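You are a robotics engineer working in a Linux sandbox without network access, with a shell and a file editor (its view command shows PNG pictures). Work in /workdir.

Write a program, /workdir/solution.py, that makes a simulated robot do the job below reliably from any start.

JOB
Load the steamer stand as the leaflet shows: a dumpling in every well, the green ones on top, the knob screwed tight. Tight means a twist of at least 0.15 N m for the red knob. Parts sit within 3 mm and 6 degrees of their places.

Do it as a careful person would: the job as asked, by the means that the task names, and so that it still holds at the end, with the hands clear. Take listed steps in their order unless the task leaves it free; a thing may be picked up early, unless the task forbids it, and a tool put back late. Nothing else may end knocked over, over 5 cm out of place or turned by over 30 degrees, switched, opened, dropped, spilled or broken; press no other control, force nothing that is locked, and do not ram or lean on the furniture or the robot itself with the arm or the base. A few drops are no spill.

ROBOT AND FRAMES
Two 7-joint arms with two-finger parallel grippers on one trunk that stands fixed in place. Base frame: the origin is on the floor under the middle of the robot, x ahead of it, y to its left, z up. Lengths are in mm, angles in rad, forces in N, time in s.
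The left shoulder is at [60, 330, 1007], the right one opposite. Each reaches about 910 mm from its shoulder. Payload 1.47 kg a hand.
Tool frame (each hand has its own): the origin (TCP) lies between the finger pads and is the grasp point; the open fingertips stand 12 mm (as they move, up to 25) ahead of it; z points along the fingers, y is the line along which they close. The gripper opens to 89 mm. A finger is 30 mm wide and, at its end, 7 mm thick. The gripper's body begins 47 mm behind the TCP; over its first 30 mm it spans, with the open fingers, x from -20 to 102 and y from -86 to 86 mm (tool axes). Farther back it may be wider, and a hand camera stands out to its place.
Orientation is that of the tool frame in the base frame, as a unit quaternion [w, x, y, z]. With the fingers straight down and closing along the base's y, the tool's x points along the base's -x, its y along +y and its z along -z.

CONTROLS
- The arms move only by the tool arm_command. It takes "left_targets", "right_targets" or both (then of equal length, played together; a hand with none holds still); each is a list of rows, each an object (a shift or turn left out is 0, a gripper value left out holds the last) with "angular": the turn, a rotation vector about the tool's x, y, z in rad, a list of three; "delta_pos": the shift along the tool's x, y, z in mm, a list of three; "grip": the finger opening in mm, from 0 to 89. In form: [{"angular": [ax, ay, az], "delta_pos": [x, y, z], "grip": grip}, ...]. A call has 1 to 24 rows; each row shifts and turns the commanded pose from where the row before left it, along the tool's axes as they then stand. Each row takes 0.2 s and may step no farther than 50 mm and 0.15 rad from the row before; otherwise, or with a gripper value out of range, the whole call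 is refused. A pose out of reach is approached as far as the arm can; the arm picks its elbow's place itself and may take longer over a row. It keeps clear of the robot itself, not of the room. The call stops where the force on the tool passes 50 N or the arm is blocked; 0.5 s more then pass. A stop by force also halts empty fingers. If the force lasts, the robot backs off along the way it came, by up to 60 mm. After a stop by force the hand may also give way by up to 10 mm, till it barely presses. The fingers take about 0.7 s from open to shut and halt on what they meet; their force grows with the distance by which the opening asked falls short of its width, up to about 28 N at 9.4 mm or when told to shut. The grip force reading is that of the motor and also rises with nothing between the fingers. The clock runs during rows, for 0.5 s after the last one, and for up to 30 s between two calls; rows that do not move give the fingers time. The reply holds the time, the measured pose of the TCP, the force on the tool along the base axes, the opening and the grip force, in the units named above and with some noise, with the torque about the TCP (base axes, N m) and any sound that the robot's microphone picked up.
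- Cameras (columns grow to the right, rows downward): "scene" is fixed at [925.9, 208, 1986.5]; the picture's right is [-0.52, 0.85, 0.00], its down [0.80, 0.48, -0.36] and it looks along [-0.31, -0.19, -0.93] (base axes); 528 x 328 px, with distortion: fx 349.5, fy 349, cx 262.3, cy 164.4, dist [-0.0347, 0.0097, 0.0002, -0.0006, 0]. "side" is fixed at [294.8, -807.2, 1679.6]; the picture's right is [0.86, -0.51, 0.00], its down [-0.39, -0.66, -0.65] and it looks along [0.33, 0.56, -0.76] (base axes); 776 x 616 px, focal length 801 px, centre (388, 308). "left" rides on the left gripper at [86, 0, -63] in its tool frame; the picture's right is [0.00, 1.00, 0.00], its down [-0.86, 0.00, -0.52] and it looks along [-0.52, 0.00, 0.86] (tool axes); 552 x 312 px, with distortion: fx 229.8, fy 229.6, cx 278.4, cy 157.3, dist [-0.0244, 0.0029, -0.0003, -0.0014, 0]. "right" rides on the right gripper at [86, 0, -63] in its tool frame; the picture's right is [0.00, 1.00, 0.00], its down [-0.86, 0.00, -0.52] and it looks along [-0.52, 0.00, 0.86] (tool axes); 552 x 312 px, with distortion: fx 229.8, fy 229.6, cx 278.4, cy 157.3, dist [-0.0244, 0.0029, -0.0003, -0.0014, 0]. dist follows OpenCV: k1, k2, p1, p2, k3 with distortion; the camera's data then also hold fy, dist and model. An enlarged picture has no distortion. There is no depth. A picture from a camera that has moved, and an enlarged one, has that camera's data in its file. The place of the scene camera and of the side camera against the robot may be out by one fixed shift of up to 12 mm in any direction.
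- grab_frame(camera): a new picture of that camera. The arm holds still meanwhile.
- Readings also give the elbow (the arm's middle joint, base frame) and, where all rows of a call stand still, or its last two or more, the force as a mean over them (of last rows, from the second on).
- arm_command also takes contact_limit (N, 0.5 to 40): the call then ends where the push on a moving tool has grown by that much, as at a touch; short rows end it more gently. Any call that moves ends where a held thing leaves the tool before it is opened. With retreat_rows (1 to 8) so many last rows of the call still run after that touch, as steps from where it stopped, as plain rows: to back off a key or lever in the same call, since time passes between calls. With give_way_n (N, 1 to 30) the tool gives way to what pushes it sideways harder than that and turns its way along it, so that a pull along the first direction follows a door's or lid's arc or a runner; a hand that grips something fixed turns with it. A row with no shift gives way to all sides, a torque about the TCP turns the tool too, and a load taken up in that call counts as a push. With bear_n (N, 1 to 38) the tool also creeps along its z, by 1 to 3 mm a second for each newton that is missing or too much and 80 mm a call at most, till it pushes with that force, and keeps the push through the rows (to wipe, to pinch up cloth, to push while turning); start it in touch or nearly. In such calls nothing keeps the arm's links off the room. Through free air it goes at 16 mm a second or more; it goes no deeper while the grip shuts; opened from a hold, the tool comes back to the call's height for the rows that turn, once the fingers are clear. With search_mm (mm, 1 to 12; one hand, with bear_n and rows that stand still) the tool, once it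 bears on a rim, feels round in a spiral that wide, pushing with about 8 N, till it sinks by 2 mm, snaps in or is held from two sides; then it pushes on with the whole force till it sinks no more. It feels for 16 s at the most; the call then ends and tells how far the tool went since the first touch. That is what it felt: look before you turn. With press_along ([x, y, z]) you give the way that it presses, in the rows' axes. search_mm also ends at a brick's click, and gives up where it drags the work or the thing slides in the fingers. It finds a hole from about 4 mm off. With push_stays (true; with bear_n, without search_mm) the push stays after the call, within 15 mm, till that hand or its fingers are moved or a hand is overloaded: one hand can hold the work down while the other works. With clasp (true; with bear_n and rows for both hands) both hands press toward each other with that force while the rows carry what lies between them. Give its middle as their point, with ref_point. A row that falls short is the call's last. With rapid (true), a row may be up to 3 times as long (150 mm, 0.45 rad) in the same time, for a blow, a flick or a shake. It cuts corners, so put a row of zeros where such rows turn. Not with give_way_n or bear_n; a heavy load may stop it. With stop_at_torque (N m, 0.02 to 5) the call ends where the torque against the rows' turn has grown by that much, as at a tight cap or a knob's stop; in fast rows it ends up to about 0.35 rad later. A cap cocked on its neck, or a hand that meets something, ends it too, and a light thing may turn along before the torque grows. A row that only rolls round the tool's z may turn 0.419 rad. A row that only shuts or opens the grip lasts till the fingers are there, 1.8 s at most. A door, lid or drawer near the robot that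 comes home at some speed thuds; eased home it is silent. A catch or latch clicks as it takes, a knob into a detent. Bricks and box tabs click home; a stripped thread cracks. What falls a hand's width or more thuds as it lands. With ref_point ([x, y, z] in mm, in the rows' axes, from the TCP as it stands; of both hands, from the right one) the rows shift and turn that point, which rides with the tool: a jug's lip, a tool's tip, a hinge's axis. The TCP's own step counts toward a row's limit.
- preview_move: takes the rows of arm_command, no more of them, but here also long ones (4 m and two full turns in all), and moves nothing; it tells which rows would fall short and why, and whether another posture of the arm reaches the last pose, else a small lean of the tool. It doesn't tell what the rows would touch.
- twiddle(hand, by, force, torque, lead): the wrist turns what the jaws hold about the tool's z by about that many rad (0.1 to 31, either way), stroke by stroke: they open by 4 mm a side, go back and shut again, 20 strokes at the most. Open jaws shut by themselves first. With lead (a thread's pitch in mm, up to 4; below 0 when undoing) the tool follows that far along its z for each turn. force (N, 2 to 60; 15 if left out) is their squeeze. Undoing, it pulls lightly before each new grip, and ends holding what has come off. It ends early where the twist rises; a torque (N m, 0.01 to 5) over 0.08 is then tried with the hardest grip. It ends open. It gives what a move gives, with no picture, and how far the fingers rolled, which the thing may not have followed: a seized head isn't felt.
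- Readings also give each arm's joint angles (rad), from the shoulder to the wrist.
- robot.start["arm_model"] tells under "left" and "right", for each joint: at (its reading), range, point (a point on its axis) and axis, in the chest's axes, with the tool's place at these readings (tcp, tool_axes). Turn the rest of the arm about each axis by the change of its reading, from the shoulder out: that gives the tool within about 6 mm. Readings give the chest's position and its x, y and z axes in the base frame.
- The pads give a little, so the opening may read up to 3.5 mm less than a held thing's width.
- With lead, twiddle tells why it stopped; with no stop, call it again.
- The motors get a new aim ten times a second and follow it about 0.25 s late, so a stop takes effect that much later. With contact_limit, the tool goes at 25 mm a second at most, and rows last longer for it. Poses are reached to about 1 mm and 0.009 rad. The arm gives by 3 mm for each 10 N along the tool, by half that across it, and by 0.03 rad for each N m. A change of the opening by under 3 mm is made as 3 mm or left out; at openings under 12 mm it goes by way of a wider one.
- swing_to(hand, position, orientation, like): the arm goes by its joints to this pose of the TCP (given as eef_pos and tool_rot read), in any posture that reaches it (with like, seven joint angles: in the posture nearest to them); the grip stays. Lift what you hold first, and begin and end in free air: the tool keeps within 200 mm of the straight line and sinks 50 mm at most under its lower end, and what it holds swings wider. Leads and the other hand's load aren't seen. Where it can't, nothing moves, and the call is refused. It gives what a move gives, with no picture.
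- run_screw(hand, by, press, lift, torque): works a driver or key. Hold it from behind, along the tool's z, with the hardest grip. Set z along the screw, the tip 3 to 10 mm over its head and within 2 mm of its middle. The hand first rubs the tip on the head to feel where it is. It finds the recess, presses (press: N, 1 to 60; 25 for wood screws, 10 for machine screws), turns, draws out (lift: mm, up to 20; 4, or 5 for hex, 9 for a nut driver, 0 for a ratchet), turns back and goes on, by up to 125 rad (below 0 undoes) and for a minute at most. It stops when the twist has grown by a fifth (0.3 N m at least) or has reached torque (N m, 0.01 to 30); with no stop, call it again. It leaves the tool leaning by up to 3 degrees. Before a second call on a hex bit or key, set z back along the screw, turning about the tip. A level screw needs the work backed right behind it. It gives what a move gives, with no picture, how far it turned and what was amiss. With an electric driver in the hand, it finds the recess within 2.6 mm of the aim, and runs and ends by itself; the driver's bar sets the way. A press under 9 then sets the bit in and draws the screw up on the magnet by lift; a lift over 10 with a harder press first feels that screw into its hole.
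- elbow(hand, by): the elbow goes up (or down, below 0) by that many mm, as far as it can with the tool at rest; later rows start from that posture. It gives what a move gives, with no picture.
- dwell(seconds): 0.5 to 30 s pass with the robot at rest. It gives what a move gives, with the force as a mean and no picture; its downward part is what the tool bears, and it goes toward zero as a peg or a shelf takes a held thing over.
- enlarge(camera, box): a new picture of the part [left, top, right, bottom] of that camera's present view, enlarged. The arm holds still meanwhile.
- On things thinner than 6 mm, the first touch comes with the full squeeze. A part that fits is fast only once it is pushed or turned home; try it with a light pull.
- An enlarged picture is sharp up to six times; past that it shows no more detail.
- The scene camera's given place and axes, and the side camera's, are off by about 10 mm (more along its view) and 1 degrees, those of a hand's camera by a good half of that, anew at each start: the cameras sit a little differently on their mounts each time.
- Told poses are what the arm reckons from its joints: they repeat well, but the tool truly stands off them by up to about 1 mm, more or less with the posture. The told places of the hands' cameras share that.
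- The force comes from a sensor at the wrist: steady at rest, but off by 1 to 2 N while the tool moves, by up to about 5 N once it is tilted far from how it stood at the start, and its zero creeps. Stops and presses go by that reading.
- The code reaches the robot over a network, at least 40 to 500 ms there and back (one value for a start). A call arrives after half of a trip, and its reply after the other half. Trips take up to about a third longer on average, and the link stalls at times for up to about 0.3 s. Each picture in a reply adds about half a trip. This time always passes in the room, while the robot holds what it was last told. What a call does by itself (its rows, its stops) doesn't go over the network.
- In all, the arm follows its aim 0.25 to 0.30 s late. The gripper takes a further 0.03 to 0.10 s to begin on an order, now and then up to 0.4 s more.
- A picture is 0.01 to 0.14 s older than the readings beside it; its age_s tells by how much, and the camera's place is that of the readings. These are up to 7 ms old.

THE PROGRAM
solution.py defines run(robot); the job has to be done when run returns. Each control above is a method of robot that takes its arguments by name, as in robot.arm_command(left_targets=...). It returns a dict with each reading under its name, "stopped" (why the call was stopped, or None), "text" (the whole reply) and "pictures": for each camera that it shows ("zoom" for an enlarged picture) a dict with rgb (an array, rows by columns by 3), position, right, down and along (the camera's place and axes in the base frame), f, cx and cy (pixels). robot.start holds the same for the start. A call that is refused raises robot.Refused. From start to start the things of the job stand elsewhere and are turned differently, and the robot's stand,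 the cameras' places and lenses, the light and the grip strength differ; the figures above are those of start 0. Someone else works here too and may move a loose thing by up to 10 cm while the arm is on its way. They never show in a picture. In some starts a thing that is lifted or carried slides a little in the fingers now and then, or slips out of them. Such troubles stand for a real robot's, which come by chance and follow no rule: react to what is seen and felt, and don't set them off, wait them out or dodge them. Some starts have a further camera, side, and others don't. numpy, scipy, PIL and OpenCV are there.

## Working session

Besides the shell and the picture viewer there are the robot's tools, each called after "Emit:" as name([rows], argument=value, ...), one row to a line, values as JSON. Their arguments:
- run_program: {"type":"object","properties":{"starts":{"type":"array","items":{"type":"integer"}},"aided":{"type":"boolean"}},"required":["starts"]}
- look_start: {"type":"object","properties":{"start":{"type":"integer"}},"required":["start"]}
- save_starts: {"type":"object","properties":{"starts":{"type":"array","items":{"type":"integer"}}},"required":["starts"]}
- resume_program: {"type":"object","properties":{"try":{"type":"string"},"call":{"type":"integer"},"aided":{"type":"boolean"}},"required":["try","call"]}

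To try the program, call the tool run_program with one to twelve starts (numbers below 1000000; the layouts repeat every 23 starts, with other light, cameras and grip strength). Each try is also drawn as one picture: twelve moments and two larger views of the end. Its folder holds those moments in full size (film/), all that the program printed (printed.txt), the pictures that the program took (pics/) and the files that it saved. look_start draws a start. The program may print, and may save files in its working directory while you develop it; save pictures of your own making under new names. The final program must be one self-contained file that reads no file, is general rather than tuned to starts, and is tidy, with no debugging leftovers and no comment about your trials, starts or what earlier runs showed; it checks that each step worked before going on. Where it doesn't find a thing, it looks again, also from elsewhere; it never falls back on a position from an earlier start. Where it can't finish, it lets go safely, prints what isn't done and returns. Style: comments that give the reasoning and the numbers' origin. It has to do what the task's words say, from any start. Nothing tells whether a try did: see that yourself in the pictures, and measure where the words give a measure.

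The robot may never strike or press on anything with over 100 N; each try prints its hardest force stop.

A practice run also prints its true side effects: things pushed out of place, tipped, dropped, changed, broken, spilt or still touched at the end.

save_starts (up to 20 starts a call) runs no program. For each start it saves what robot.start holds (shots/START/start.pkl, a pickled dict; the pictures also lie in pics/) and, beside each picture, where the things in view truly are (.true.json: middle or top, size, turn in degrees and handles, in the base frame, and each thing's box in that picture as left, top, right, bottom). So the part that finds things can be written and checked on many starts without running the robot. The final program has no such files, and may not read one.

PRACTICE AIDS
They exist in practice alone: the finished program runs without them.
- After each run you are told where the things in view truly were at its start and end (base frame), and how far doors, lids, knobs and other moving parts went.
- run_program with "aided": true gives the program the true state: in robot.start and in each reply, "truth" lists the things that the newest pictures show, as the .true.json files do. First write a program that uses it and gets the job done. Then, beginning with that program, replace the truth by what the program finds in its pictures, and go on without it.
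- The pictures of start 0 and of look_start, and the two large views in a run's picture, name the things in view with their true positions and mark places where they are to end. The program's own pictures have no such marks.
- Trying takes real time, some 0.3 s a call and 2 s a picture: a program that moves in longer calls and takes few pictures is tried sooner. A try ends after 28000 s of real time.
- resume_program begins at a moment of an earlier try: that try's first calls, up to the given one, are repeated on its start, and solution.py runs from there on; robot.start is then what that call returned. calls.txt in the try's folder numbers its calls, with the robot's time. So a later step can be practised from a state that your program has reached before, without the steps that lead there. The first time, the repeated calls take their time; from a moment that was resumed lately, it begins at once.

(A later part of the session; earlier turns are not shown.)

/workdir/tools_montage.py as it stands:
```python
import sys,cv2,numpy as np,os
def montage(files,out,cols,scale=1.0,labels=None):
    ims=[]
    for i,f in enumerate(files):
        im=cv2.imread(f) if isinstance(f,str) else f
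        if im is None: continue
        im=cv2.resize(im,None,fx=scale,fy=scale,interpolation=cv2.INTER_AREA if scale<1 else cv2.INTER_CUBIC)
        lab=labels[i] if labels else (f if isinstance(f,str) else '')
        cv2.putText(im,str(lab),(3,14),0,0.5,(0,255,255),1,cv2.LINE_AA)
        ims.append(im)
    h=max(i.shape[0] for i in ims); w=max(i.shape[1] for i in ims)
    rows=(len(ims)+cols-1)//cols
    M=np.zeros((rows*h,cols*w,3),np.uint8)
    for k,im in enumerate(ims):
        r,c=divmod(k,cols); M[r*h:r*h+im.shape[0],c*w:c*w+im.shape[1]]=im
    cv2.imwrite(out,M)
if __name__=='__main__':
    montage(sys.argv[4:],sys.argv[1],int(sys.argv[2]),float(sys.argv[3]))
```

View /workdir/tmp/m1.png

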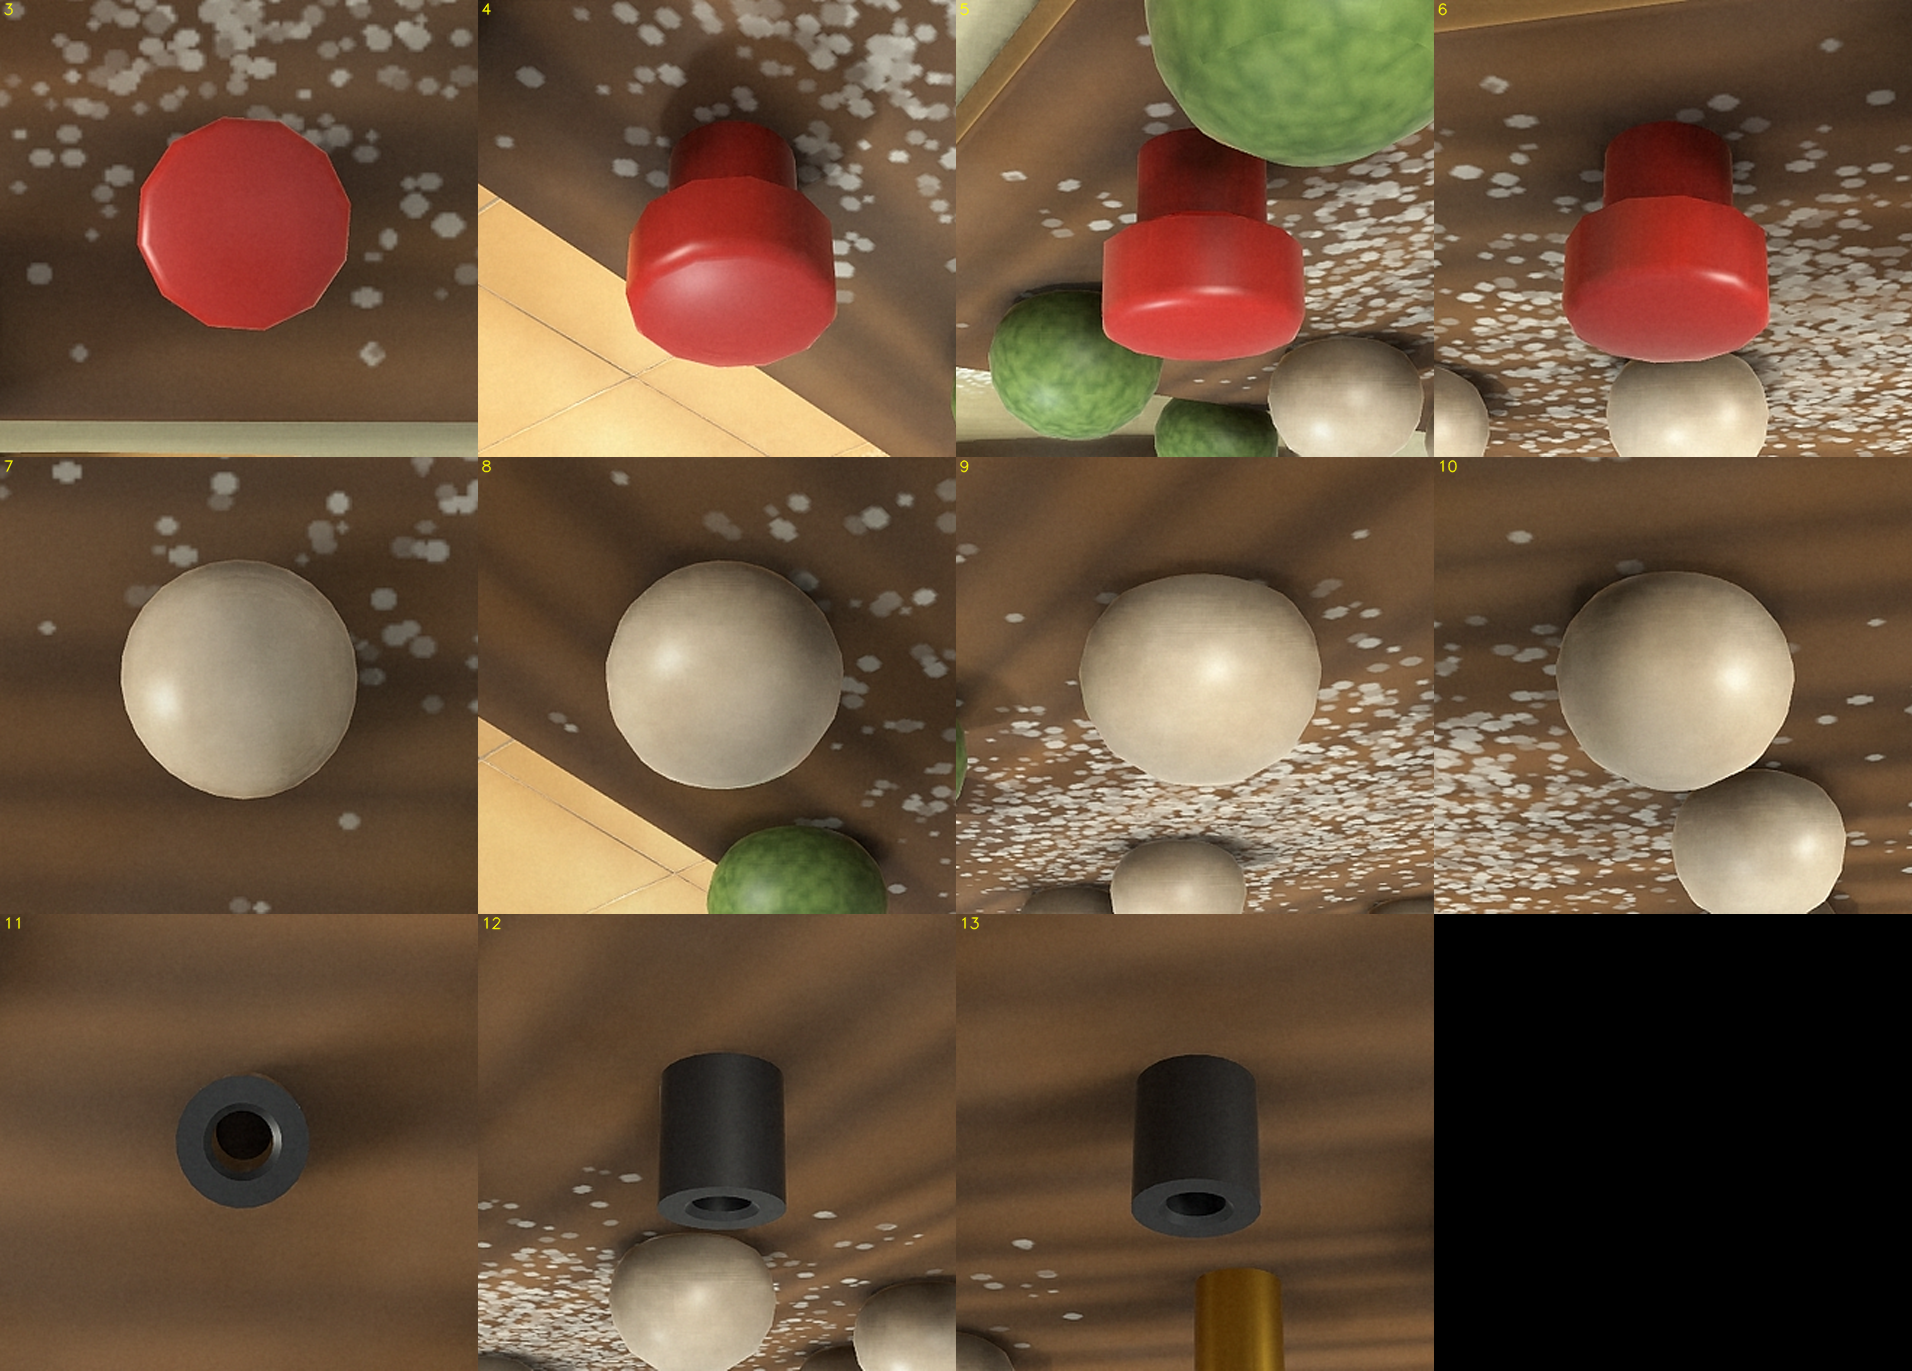

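```bash
cd /workdir && ls . src dev runs && cat src/a_basics.py src/b_arm.py
```

```text
.:
dev
pics
runs
shots
solution.py
src
start0
tmp
tools_montage.py

dev:
ba.py
base.py
c1.py
c2.py
col.py
e1.py
e2.py
e3.py
e4.py
e5.py
e6.py
e7.py
e8.py
e9.py
g1.py
kin.py
lay.py
lib.py
pl.py
show.py

runs:
002_start1
004_start0
005_start0
006_start0
007_start0
008_start4
009_start0
010_start0
011_start0
012_start0
013_start0
013_start10
013_start2
013_start7
014_start1
014_start10
014_start4
014_start8
015_start25
015_start28
015_start32
015_start41
015_start42
015_start44
016_start0

src:
a_basics.py
b_arm.py
c_camera.py
"""Load the steamer stand as the leaflet shows and screw its knob tight.

Leaflet: short spacer, plate, 4 wheat dumplings, long spacer, plate, 4 wheat dumplings, long spacer,
plate, 4 green dumplings, short spacer, knob.  The tiers stand well above well.

Everything is found with the two hand cameras.  Lengths are in mm and in the base frame unless a name
or a comment says otherwise.
"""
import math
from dataclasses import dataclass, field

import cv2
import numpy as np
from scipy import ndimage
from scipy.optimize import least_squares
from scipy.spatial import cKDTree
from scipy.spatial.transform import Rotation
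import pickle, time, traceback  #DBG
np.set_printoptions(precision=2, suppress=True, linewidth=200)  #DBG
LOG = []  #DBG
def dbg(*a): print(*a)  #DBG

# ----------------------------------------------------------------------------------------------
# Sizes, measured by triangulation in enlarged hand-camera pictures
# ----------------------------------------------------------------------------------------------
CLOTH_Z = 759.0        # the table's top
BOARD_Z = 769.0        # the long wooden board on it
FOOT_R, FOOT_TOP = 64.0, BOARD_Z + 12.0      # the stand's foot
ROD_R, ROD_TOP = 4.0, BOARD_Z + 169.0        # its rod, threaded at the top

UP = np.array([0.0, 0.0, 1.0])
DOWN = np.diag([-1.0, 1.0, -1.0])            # fingers straight down, camera towards -x


class Trouble(Exception):
    """A step went wrong in a way that a fresh look and another attempt may mend."""


def turn(axis, degrees):
    """Rotation matrix (or a stack of them) about an axis."""
    return Rotation.from_rotvec(np.multiply.outer(np.radians(degrees), np.asarray(axis, float))).as_matrix()


def unit(v):
    v = np.asarray(v, float)
    return v / np.maximum(np.linalg.norm(v, axis=-1, keepdims=True), 1e-9)


def heading(degrees):
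    a = np.radians(degrees)
    return np.stack([np.cos(a), np.sin(a), np.zeros_like(a)], -1)


def bearing(v):
    return np.degrees(np.arctan2(v[..., 1], v[..., 0]))


def wrap(degrees, period=360.0):
    return (degrees + period / 2) % period - period / 2


def tilt_of(axis):
    return np.degrees(np.arccos(np.clip(np.asarray(axis)[..., 2], -1, 1)))


def swing(axis):
    """The shortest rotation that takes the vertical to this axis."""
    axis = np.asarray(axis, float)
    pivot = unit(np.cross(UP, axis) + [1e-7, 0, 0])
    return Rotation.from_rotvec(pivot * np.radians(tilt_of(axis))[..., None]).as_matrix()


def attitude(yaw, pitch=0.0):
    """Tool orientation.  The camera stands towards yaw + 180; with pitch > 0 its side goes down."""
    return turn(UP, yaw) @ DOWN @ turn((0, -1, 0), pitch)


def apply(R, v):
    """R @ v for stacks of matrices and vectors."""
    return (R @ np.asarray(v, float)[..., None])[..., 0]


def ring(radius, count, start=0.0):
    return radius * heading(start + np.arange(count) * 360.0 / count)


# ----------------------------------------------------------------------------------------------
# The gripper's shape (tool frame) and the arms' motion
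# ----------------------------------------------------------------------------------------------
def fingertip(gap):
    """Tool z of the fingertips: they swing on 55 mm links, from 25 at the most to 12 when wide open."""
    return math.sqrt(55.0 ** 2 - (gap / 2 - 9.3) ** 2) - 30.0


def finger_boxes(gap):
    """Both fingers with their links, as rows of x, y and z limits."""
    y, z = gap / 2, fingertip(gap)
    one = [(-16, 16, y, y + 6.5, z - 41, z),           # pad and blade
           (-9, 9, y + 6.5, y + 14, z - 50, z - 8),    # backing
           (-14, 14, y, y + 19, z - 70, z - 39),       # knuckle
           (-8, 8, y, y + 35, -80, z - 50),            # outer link
           (-8, 8, y, y + 52, -85, z - 60)]
    return np.array(one + [(a, b, -d, -c, e, f) for a, b, c, d, e, f in one], float)


BODY_BOXES = np.array([(-23, 23, -53, 53, -77, -47), (-31, 31, -53, 53, -110, -77),
                       (-39, 39, -55, 50, -200, -110), (-48, 48, -48, 48, -300, -190),
                       (-57, -33, -19, 19, -125, -82),                                   # counterweight
                       (76, 104, -22, 22, -100, -63), (90, 114, -22, 22, -102, -75),     # camera
                       (38, 80, -9, 9, -132, -95)], float)                               # its bracket


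class Arm:
    """One arm.  Rows shift the commanded pose, so that pose is tracked here in p and R."""

    # From arm_model: joint 6 lies 247 mm behind the TCP and 76 mm aside, at most 649 mm from the shoulder.
    WRIST_BACK, WRIST_ASIDE, STRETCH = 247.0, 76.0, 649.0

    def __init__(self, robot, name):
        self.robot, self.name = robot, name
        self.side = 1 if name == "left" else -1
        self.shoulder = np.array(robot.start["chest position"]) + robot.start["arm_model"][name]["point"][0]
        self.read(robot.start)
        self.p, self.R = self.at, self.at_R
        self.opening = 89.0
        self.camera = Camera(self)

    def read(self, reply):
        get = lambda key: reply[f"{self.name}_{key}"]
        w, x, y, z = get("tool_rot")
        self.at, self.at_R = np.array(get("eef_pos"), float), Rotation.from_quat([x, y, z, w]).as_matrix()
        self.force, self.torque = np.array(get("wrist_force"), float), np.array(get("ft_torque"), float)
        self.gap, self.squeeze = get("finger_gap"), get("grasp_force")
        self.joints, self.elbow = np.array(get("joint angles")), np.array(get("elbow"))
        self.clock = reply["clock"]  #DBG
        return reply

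    # ---- what the arm can do ----
    def wrist(self, p, R):
        """Joint 6's place with the arm at its longest, for one pose or a stack of them."""
        z = R[..., 2]
        foot = p - self.WRIST_BACK * z
        to_shoulder = self.shoulder - foot
        return foot + self.WRIST_ASIDE * unit(to_shoulder - (to_shoulder * z).sum(-1, keepdims=True) * z)

    def slack(self, p, R):
        """How much of the arm's length is left over."""
        return self.STRETCH - np.linalg.norm(self.wrist(p, R) - self.shoulder, axis=-1)

    def twist(self, p, R):
        """The tool's roll in degrees, 0..360.  Joint 7 ends at 0 and 360, where the camera faces the shoulder."""
        level = np.swapaxes(swing(-R[..., 2]), -1, -2) @ R
        return (bearing(-level[..., 0]) - bearing(p - self.shoulder)) % 360

    def roll_room(self, p, R):
        """Degrees left before joint 7's end, reckoned both from above and along the tool."""
        to_shoulder = apply(np.swapaxes(R, -1, -2), self.shoulder - p)
        return np.minimum(abs(wrap(self.twist(p, R))), abs(bearing(to_shoulder)))

    def present_twist(self):
        """The commanded twist, on the side of joint 7's end where the joint really is."""
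        by_joint = 180 + self.side * math.degrees(self.joints[6])
        return by_joint + wrap(self.twist(self.p, self.R) - by_joint)

    def sweep(self, start, twist, p, R):
        """Poses from start (a pose with this twist) to p, R, rolling the way round that joint 7 allows."""
        p0, R0 = start
        lean0, lean1 = (Rotation.from_matrix(swing(-r[:, 2])).as_rotvec() for r in (R0, R))
        roll = self.twist(p, R) - twist
        count = math.ceil(max(np.linalg.norm(p - p0) / 22, abs(roll) / 4, np.linalg.norm(lean1 - lean0) / 0.07, 1))
        t = np.arange(1, count + 1) / count
        ps = p0 + np.outer(t, p - p0)
        yaws = twist + roll * t + bearing(ps - self.shoulder)
        return ps, Rotation.from_rotvec(lean0 + np.outer(t, lean1 - lean0)).as_matrix() @ attitude(yaws)

    # ---- moving ----
    def send(self, rows, **options):
        """Play rows, 24 to a call.  Returns why they were cut short, or None."""
        for i in range(0, len(rows), 24):
            reply = self.read(self.robot.arm_command(**{self.name + "_targets": rows[i:i + 24]}, **options))
            if reply["stopped"] or "out of reach" in reply["text"]:
                dbg('   !!', self.name, reply["stopped"], [l for l in reply["text"].split('\n') if 'out of reach' in l], self.at, self.joints)  #DBG
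                self.p, self.R = self.at, self.at_R
                return reply["stopped"] or "out of reach"
        return None

    def follow(self, ps, Rs, step=49.0, rest=0, grip=None, **options):
        """Run through these poses in rows of at most `step` mm and 0.149 rad, then `rest` still rows."""
        ps, Rs = np.array([self.p, *ps]), Rotation.from_matrix([self.R, *Rs])
        turns = (Rs[:-1].inv() * Rs[1:]).as_rotvec()
        cost = np.maximum(np.linalg.norm(np.diff(ps, axis=0), axis=1) / step, np.linalg.norm(turns, axis=1) / 0.149)
        along = np.r_[0, np.cumsum(cost + 1e-9)]
        rows = []
        for t in np.linspace(0, along[-1], math.ceil(along[-1]) + 1)[1:]:
            i = min(np.searchsorted(along, t), len(cost)) - 1
            part = (t - along[i]) / (along[i + 1] - along[i])
            p, R = ps[i] + part * (ps[i + 1] - ps[i]), (Rs[i] * Rotation.from_rotvec(part * turns[i])).as_matrix()
            rows.append({"delta_pos": (self.R.T @ (p - self.p)).tolist(),
                         "angular": Rotation.from_matrix(self.R.T @ R).as_rotvec().tolist()})
            self.p, self.R = p, R
        if grip is not None:
            rows[0]["grip"] = self.opening = float(grip)
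        return self.send(rows + [{}] * rest, **options)

    def line(self, p, R=None, **options):
        return self.follow([p], [self.R if R is None else R], **options)

    def grip(self, opening):
        self.opening = float(opening)
        return self.send([{"grip": self.opening}])
```

```bash
cd /workdir && cat src/c_camera.py dev/lib.py dev/e8.py dev/e9.py
```

```text
# ----------------------------------------------------------------------------------------------
# Hand cameras
# ----------------------------------------------------------------------------------------------
CAMERA_LEAN = 31.14    # degrees by which a hand camera looks towards its fingers
CAMERA_AXES = turn((0, -1, 0), CAMERA_LEAN) @ turn(UP, 90)      # right, down and along in the tool frame


class View:
    """An enlarged (hence undistorted) picture and the true pose of the camera that took it."""

    def __init__(self, picture, camera, gap):
        self.picture, self.camera, self.gap = picture, camera, gap
        self.rgb = cv2.GaussianBlur(picture["rgb"].astype(np.float32), (0, 0), 0.7)
        self.f = picture["f"]
        self.centre = np.array([picture["cx"], picture["cy"]]) - 0.5        # in array indices
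        self.size = np.array(self.rgb.shape[1::-1])
        told = np.column_stack([picture["right"], picture["down"], picture["along"]])
        self.tool_R = Rotation.from_matrix(told @ CAMERA_AXES.T).as_matrix()
        self.tool_p = np.array(picture["position"]) - self.tool_R @ camera.told_place
        self.mount(camera.place, camera.axes)

    def mount(self, place, axes):
        self.C, self.A = self.tool_p + self.tool_R @ place, self.tool_R @ axes

    def project(self, points):
        d = (points - self.C) @ self.A
        return self.centre + self.f * d[..., :2] / np.maximum(d[..., 2:], 1.0)

    def rays(self, uv):
        d = (np.asarray(uv, float) - self.centre) / self.f
        return np.concatenate([d, np.ones_like(d[..., :1])], -1) @ self.A.T

    def at_height(self, uv, z):
        d = self.rays(uv)
        return self.C + d * (z - self.C[2]) / np.minimum(d[..., 2:], -1e-3)

    def scale(self, point):
        """Pixels per mm at this point."""
        return self.f / np.maximum((point - self.C) @ self.A[:, 2], 1.0)

    def holds(self, uv, border=0.0):
        return ((uv >= border) & (uv <= self.size - 1 - border)).all(-1)


def sample(image, uv):
    """Bilinear values of an image at pixel places of any shape."""
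    if image.ndim == 3:
        return np.stack([sample(image[..., i], uv) for i in range(image.shape[2])], -1)
    return ndimage.map_coordinates(image, [uv[..., 1], uv[..., 0]], order=1, mode="nearest")


def peak_place(values, places, width):
    """Sub-sample place of the highest peak in each row, from the peak's upper half."""
    top = values.argmax(-1)[..., None]
    weight = np.clip(values - 0.5 * values.max(-1, keepdims=True), 0, None)
    weight = weight * (abs(np.arange(values.shape[-1]) - top) <= width) + 1e-9
    return (weight * places).sum(-1) / weight.sum(-1)


class Camera:
    """A hand camera.  It sits some 6 mm and 0.6 degrees off its told pose, far too much for threading
    a part onto the rod, so its true pose is worked out from the outlines of the fingers."""

    WIDTH, HEIGHT = 552, 312

    def __init__(self, arm):
        self.arm = arm
        self.lens = arm.robot.start["pictures"][arm.name]
        self.told_place = np.array([86.2, 0.0, -63.3])
        self.place, self.axes = self.told_place, CAMERA_AXES

    def shoot(self, box):
        box = np.clip(np.round(box), 0, [self.WIDTH, self.HEIGHT] * 2).astype(int).tolist()
        picture = self.arm.robot.enlarge(camera=self.arm.name, box=box)["pictures"]["zoom"]
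        view = View(picture, self, self.arm.gap)
        view.n = sum(1 for e in LOG if e[0] == 'pic'); LOG.append(('pic', dict(hand=self.arm.name, gap=self.arm.gap, told=self.told_place, place=self.place, axes=self.axes, clock=self.arm.clock, joints=self.arm.joints, at=self.arm.at, aim=self.arm.p, by=traceback.extract_stack(limit=4)[0].name + '/' + traceback.extract_stack(limit=3)[0].name + '/' + traceback.extract_stack(limit=2)[0].name)))  #DBG
        return view

    def shoot_at(self, point, radius):
        """A picture of all within `radius` of a point."""
        d = (self.arm.at_R.T @ (point - self.arm.at) - self.place) @ self.axes
        middle = np.array([self.lens["cx"], self.lens["cy"]]) + self.lens["f"] * d[:2] / d[2]
        half = np.clip(self.lens["f"] * radius * np.linalg.norm(d) / d[2] ** 2, 24, 155)
        middle = np.clip(middle, half, np.array([self.WIDTH, self.HEIGHT]) - half)
        return self.shoot(np.r_[middle - half, middle + half])

    def pose_for(self, point, distance, yaw, slant):
        """Tool pose that looks at a point from this far, `slant` degrees off the vertical."""
        R = attitude(yaw, np.asarray(slant) - CAMERA_LEAN)
        return point - distance * apply(R, self.axes[:, 2]) - apply(R, self.place), R

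    @staticmethod
    def finger_edges(shut, side):
        """Points on one finger's outline (tool frame), the edges' directions and their outward sides."""
        edges = [((15, 2.6, 0), (15, 5.2, 0), (0, 0, 1), 5),                           # tip
                 ((17.4, 5.95, -4), (17.4, 5.95, -12 if shut else -9), (0, 1, 0), 8)]  # blade
        if shut:
            edges += [((9.1, 12.85, -15), (9.1, 12.85, -36), (0, 1, 0), 20)]           # backing
        else:
            edges += [((10, 0, 0), (-10, 0, 0), (0, -1, 0), 12),                       # pad's end
                      ((-14.5, 0, -5), (-14.5, 0, -28), (0, -1, 0), 20)]               # pad's far side
        origin = np.array([0, 0, 23.15] if shut else [0, 44.43, 10.97])
        rows = [(origin + point, np.subtract(b, a), out) for a, b, out, n in edges for point in np.linspace(a, b, n)]
        return np.swapaxes(np.array(rows) * [1, side, 1], 0, 1)

    def calibrate(self):
        """Fit the camera's pose to the open and the shut fingers.  False if they don't stand out here."""
        arm = self.arm
        arm.grip(0)
        shut = self.shoot([200, 170, 356, 270])
        self.told_place = shut.tool_R.T @ (shut.picture["position"] - arm.at)
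        arm.grip(89)
        views = [(shut, True, -1), (shut, True, 1),
                 (self.shoot([60, 180, 230, 312]), False, -1), (self.shoot([326, 180, 496, 312]), False, 1)]
        return self.fit_fingers(views)

    def fit_fingers(self, views):
        def pixels(view, points, x):
            d = (points - x[..., None, :3]) @ Rotation.from_rotvec(x.reshape(-1, 6)[0, 3:]).as_matrix() @ CAMERA_AXES
            return view.centre + view.f * d[..., :2] / d[..., 2:]

        def outline(view, edges, x):
            points, along, out = edges
            uv = pixels(view, points, x)
            normal = unit((pixels(view, points + 0.01 * along, x) - uv)[:, ::-1] * [1, -1])
            return uv, normal * np.sign(((pixels(view, points + 0.1 * out, x) - uv) * normal).sum(1))[:, None]

        views = [(view, view.rgb.mean(2), self.finger_edges(shut, side)) for view, shut, side in views]
        # First the shift alone, on a grid: the fingers are darker than whatever lies behind them.
        x = np.r_[self.told_place, 0, 0, 0]
        grid = x + np.pad(np.mgrid[-18:19:1.2, -18:19:1.2, -18:19:1.2].reshape(3, -1).T, ((0, 0), (0, 3)))
        score = 0
        for view, grey, edges in views:
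            normal, uv, dim = outline(view, edges, x)[1][::2], pixels(view, edges[0][::2], grid), np.log(grey + 15)
            score = score + np.clip(sample(dim, uv + 6 * normal) - sample(dim, uv - 6 * normal), 0, 0.5).sum(1)
        x = grid[score.argmax()]
        # Then all six degrees of freedom, on edges sought ever closer to the model's.
        for reach in (12, 12, 8, 5, 4):
            found = []
            for view, grey, edges in views:
                uv, normal = outline(view, edges, x)
                t = np.arange(-reach, reach + 0.1, 0.25)
                profile = sample(grey, uv[:, None] + t[:, None] * normal[:, None])
                rise = profile[:, 4:] - profile[:, :-4]
                offset = peak_place(rise / (profile[:, :-4] + 30) if reach > 5 else rise, t[2:-2], 9)
                good = (rise.max(1) > 4) & view.holds(uv, 8)
                found.append((view, edges[0][good], (uv + offset[:, None] * normal)[good], normal[good]))
            if min(len(points) for _, points, _, _ in found) < 12:
                return False
            fit = least_squares(lambda x: np.concatenate([((pixels(v, P, x) - uv) * n).sum(1) for v, P, uv, n in found]),
                                x, loss="soft_l1", f_scale=0.3, x_scale=[1, 1, 1, 0.01, 0.01, 0.01])
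            x = fit.x
        self.place, self.axes = x[:3], Rotation.from_rotvec(x[3:]).as_matrix() @ CAMERA_AXES
        dbg('calib', self.arm.name, x[:3] - self.told_place, np.degrees(x[3:]), (abs(fit.fun) < 0.8).sum(), len(fit.fun), self.told_place)  #DBG
        return (abs(fit.fun) < 0.8).sum() >= 120        # of 156 points


import sys,glob,json,pickle,types,os
sys.path.insert(0,'/workdir')
from tools_montage import montage
import numpy as np, cv2
def code():
    m=types.ModuleType('sol'); sys.modules['sol']=m
    src=''.join(open(f).read() for f in sorted(glob.glob('/workdir/src/*.py')))
    open('/workdir/tmp/all.py','w').write(src)
    exec(compile(src,'/workdir/tmp/all.py','exec'),m.__dict__); return m
S=code()
def rundir(r):
    return r if os.path.isdir(r) else glob.glob(f'/workdir/runs/{r}*')[0]
def load(r,only=None):
    "views of a run"
    d=rundir(r); L=pickle.load(open(d+'/log.pkl','rb')); files=sorted(glob.glob(d+'/pics/*_zoom.png'),key=lambda f:int(os.path.basename(f).split('_')[0])); V=[]
    for n,(e,f) in enumerate(zip([e[1] for e in L if e[0]=='pic'],files)):
        if only is not None and n not in only: V.append(None); continue
        pic=json.load(open(f[:-3]+'json')); pic['rgb']=cv2.imread(f)[...,::-1].copy()
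        cam=types.SimpleNamespace(told_place=e['told'],place=e['place'],axes=e['axes'],gain=e.get('gain',np.ones(3)))
        v=S.View(pic,cam,e['gap']); v.meta=e; v.n=n; V.append(v)
    return V,L
def bgr(v): return v.picture['rgb'][...,::-1].copy()
def truth(start):
    T={}
    for f in glob.glob(f'/workdir/shots/{start%23}/pics/*.true.json'):
        for t in json.load(open(f))['things']: T[t['name'],tuple(t['centre'])]=t
    return list(T.values())
def run(robot):
    t0=time.time()
    arms=[Arm(robot,'left'),Arm(robot,'right')]
    def go(a,p,R):
        a.follow(*a.sweep((a.p,a.R),a.present_twist(),p,R),rest=2)
    try:
        for a in arms: go(a,np.array([430,a.side*420,1030.]),attitude(a.side*120))
        for a in arms:
            done=False
            for x,ys in ((770,(300,500,100)),(610,(0,200,400,600)),(450,(100,300,500)[::-1])):
                for y in ys:
                    p,R=a.camera.pose_for(np.array([x,a.side*y,BOARD_Z]),340,180,0)
                    go(a,p,R)
                    if x==770 and y==300: a.camera.calibrate()
                    a.camera.shoot([140,40,416,196])
            go(a,np.array([430,a.side*420,1030.]),attitude(a.side*120))
    finally:
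        pickle.dump(LOG,open('log.pkl','wb')); print('real',time.time()-t0)
def run(robot):
    t0=time.time()
    arms=[Arm(robot,'left'),Arm(robot,'right')]; a=arms[1]
    def go(a,p,R):
        a.follow(*a.sweep((a.p,a.R),a.present_twist(),p,R),rest=2)
    try:
        for b in arms: go(b,np.array([430,b.side*420,1030.]),attitude(b.side*120))
        go(a,*a.camera.pose_for(np.array([700,-300,BOARD_Z]),340,180,0)); a.camera.calibrate()
        for P in ([471,-277,783],[487,-151,783],[521,-64,780]):
            P=np.array(P,float)
            for yaw,slant,d in ((-180,5,200),(-130,50,170),(-60,68,190),(-10,60,170)):
                if P[1]>-100 and yaw<-100 and slant>10: continue
                p,R=a.camera.pose_for(P,d,yaw,slant)
                if P[1]>-100: p=p+UP*0
                go(a,p+UP*60,R); go(a,p,R); a.camera.shoot_at(P,36); go(a,p+UP*60,R)
        go(a,np.array([430,-420,1030.]),attitude(-120))
    finally:
        pickle.dump(LOG,open('log.pkl','wb')); print('real',time.time()-t0)
```

View /workdir/start0/pics/000_side.png

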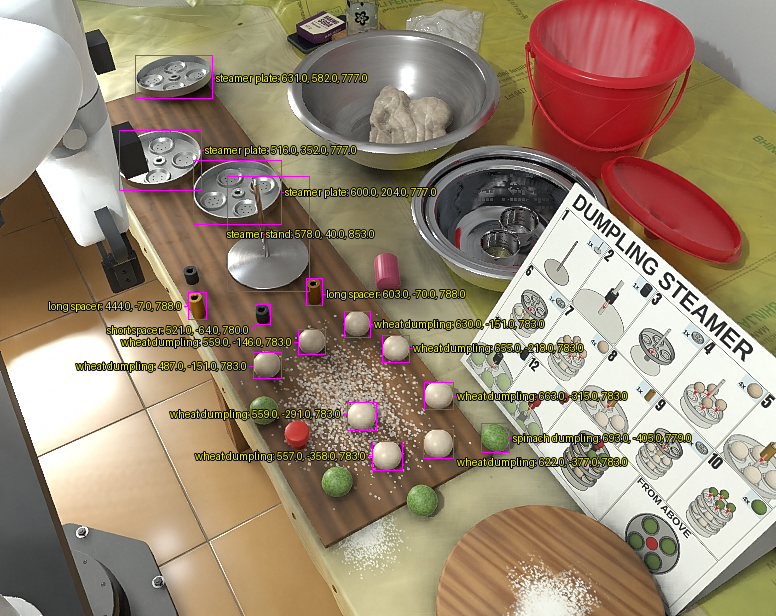

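```bash
cd /workdir && cat tools_montage.py dev/lay.py dev/col.py && ls tmp | head -100 && ls shots/0 shots/0/pics && cat shots/0/pics/*scene.true.json | head -c 1500
```

```text
import sys,cv2,numpy as np,os
def montage(files,out,cols,scale=1.0,labels=None):
    ims=[]
    for i,f in enumerate(files):
        im=cv2.imread(f) if isinstance(f,str) else f
        if im is None: continue
        im=cv2.resize(im,None,fx=scale,fy=scale,interpolation=cv2.INTER_AREA if scale<1 else cv2.INTER_CUBIC)
        lab=labels[i] if labels else (f if isinstance(f,str) else '')
        cv2.putText(im,str(lab),(3,14),0,0.5,(0,255,255),1,cv2.LINE_AA)
        ims.append(im)
    h=max(i.shape[0] for i in ims); w=max(i.shape[1] for i in ims)
    rows=(len(ims)+cols-1)//cols
    M=np.zeros((rows*h,cols*w,3),np.uint8)
    for k,im in enumerate(ims):
        r,c=divmod(k,cols); M[r*h:r*h+im.shape[0],c*w:c*w+im.shape[1]]=im
    cv2.imwrite(out,M)
if __name__=='__main__':
    montage(sys.argv[4:],sys.argv[1],int(sys.argv[2]),float(sys.argv[3]))
from ba import *
import json
ims=[];labs=[]
for s in range(23):
    st=pickle.load(open(f'shots/{s}/start.pkl','rb')); T=json.load(open(f'shots/{s}/pics/000_scene.true.json'))['things']
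    S=np.array([t['centre'] for t in T if t['name']=='steamer stand'][0]); best=None
    for c in('side','scene'):
        pic=st['pictures'][c]; A=np.column_stack([pic['right'],pic['down'],pic['along']])
        gy,gx=np.meshgrid(np.arange(260,-620,-1.25),np.arange(260,-190,-1.25)); P=np.stack([S[0]+gx,S[1]+gy,0*gx+778],-1)
        uv=proj(pic,pic['position'],A,P).astype(np.float32)
        im=cv2.remap(pic['rgb'][...,::-1].copy(),uv[...,0],uv[...,1],cv2.INTER_CUBIC)
        if c=='side': ims.append(im); labs.append(str(s))
montage(ims[:12],'tmp/m1.png',3,1,labs[:12]); montage(ims[12:],'tmp/m2.png',3,1,labs[12:])
from lib import *
RUNS=['014_start1','014_start4','014_start8','014_start10','015_start25','015_start28','015_start32','015_start41','015_start42','015_start44']
im=np.full((900,1800,3),255,np.uint8); im2=im.copy()
cols=dict(board=(0,60,120),cloth=(0,180,180),wheat=(150,170,255),spinach=(0,160,0),short=(0,0,0),long=(0,140,255),plate=(160,160,160),flour=(255,0,0),foot=(255,0,255))
rng=np.random.default_rng(0)
for r in RUNS:
    V,L=load('runs/'+r); V=[v for v in V if v.meta['by'].endswith('/run')]; T=truth(int(r.split('start')[1])); St=np.array([t['centre'] for t in T if t['name']=='steamer stand'][0]); St[2]=769
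    for h in('left','right'):
        W=[v for v in V if v.meta['hand']==h]
        def px(P,rad=0):
            out=[np.zeros((0,3))]
            for v in W:
                uv=v.project(P)
                if rad: uv=uv+S.unit(rng.normal(size=(60,2)))*np.sqrt(rng.random((60,1)))*rad*v.scale(P)
                out.append(S.sample(v.rgb,uv[v.holds(uv)]))
            return np.concatenate(out)
        C=dict(board=px(St+rng.uniform([-140,-460,0],[80,500,0],(600,3))),cloth=px(St+rng.uniform([95,-500,-10],[130,600,-10],(200,3))),foot=px(St+[0,0,12],55))
        for k,n,rad in(('wheat','wheat dumpling',14),('spinach','spinach dumpling',14),('short','short spacer',7),('long','long spacer',7),('plate','steamer plate',60)):
            C[k]=np.concatenate([px(np.array(t['centre']),rad) for t in T if t['name']==n])
        ch=lambda c:np.c_[np.log((c[:,0]+4)/(c[:,1]+4)),np.log((c[:,2]+4)/(c[:,1]+4)),np.log(c[:,1]+4)]
        b=ch(C['board']); b=b[b[:,0]>np.percentile(b[:,0],35)]; ref=np.median(b,0)
        print(r,h,ref,{k:np.median(ch(c)-ref,0).round(2).tolist() for k,c in C.items() if len(c) and k in('cloth','wheat','plate','short')})
        for k,c in C.items():
            for a,bb,l in (ch(c)-ref)[rng.permutation(len(c))[:120]]:
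                cv2.circle(im,(int(600+a*500),int(300-bb*330)),1,cols[k],-1); cv2.circle(im,(int(1500+a*500),int(450-l*250)),1,cols[k],-1)
for a in np.arange(-1,.51,.2):
    for o in(600,1500): cv2.line(im,(int(o+a*500),0),(int(o+a*500),900),(220,220,220)); cv2.putText(im,f'{a:.1f}',(int(o+a*500),890),0,.4,(0,0,0))
for a in np.arange(-1.6,.9,.2): cv2.line(im,(0,int(300-a*330)),(900,int(300-a*330)),(220,220,220)); cv2.putText(im,f'{a:.1f}',(0,int(300-a*330)),0,.4,(0,0,0))
for a in np.arange(-1.5,1.6,.5): cv2.line(im,(950,int(450-a*250)),(1800,int(450-a*250)),(220,220,220)); cv2.putText(im,f'{a:.1f}',(950,int(450-a*250)),0,.4,(0,0,0))
cv2.imwrite('tmp/m1.png',im)
all.py
left0.pkl
m1.png
m2.png
m3.png
motioncal.pkl
shots/0:
pics
start.pkl

shots/0/pics:
000_left.json
000_left.png
000_left.true.json
000_right.json
000_right.png
000_right.true.json
000_scene.json
000_scene.png
000_scene.true.json
000_side.json
000_side.png
000_side.true.json
{"time_s": 0.0, "things": [{"name": "steamer stand", "centre": [578.0, 40.0, 853.0], "size": [128.0, 128.0, 169.0], "yaw": -90.0, "tilt": 0, "foot_top_z": [769.0, 938.0], "box": [258, 169, 293, 204]}, {"name": "short spacer", "centre": [521.0, -64.0, 780.0], "size": [20.0, 20.0, 22.0], "yaw": 129.0, "tilt": 0, "foot_top_z": [769.0, 791.0], "box": [256, 156, 262, 163]}, {"name": "steamer plate", "centre": [631.0, 582.0, 777.0], "size": [146.0, 146.0, 17.0], "yaw": -67.0, "tilt": 7, "foot_top_z": [757.0, 798.0], "box": [386, 257, 430, 304]}, {"name": "wheat dumpling", "centre": [630.0, -151.0, 783.0], "size": [38.0, 38.0, 29.0], "yaw": 73.0, "tilt": 0, "foot_top_z": [769.0, 798.0], "box": [219, 166, 229, 176]}, {"name": "wheat dumpling", "centre": [559.0, -291.0, 783.0], "size": [38.0, 38.0, 29.0], "yaw": 71.0, "tilt": 0, "foot_top_z": [769.0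, 798.0], "box": [199, 133, 209, 143]}, {"name": "wheat dumpling", "centre": [487.0, -151.0, 783.0], "size": [38.0, 38.0, 29.0], "yaw": 104.0, "tilt": 0, "foot_top_z": [769.0, 798.0], "box": [240, 137, 250, 146]}, {"name": "wheat dumpling", "centre": [655.0, -218.0, 783.0], "size": [38.0, 38.0, 29.0], "yaw": 77.0, "tilt": 0, "foot_top_z": [769.0, 798.0], "box": [200, 163, 210, 173]}, {"name": "long spacer", "centre": [444.0, -7.0, 788.0], "size": [20.0, 20.0, 38.0], "yaw": 24.0, "tilt": 0, "foot_top_z": [769.0, 807.0], "box": [280, 145, 286, 154]}, {"name": "steamer plate", "centre": [516.0, 352.0, 777.0], "size": [146.0, 146.0, 17.0], "yaw
```

```bash
cd /workdir && PYTHONPATH=dev python3 dev/lay.py && ls tmp
```

```text
Traceback (most recent call last):
  File "/workdir/dev/lay.py", line 1, in <module>
    from ba import *
  File "/workdir/dev/ba.py", line 2, in <module>
    from base import *
  File "/workdir/dev/base.py", line 2, in <module>
    import numpy as np, cv2
ModuleNotFoundError: No module named 'cv2'
```

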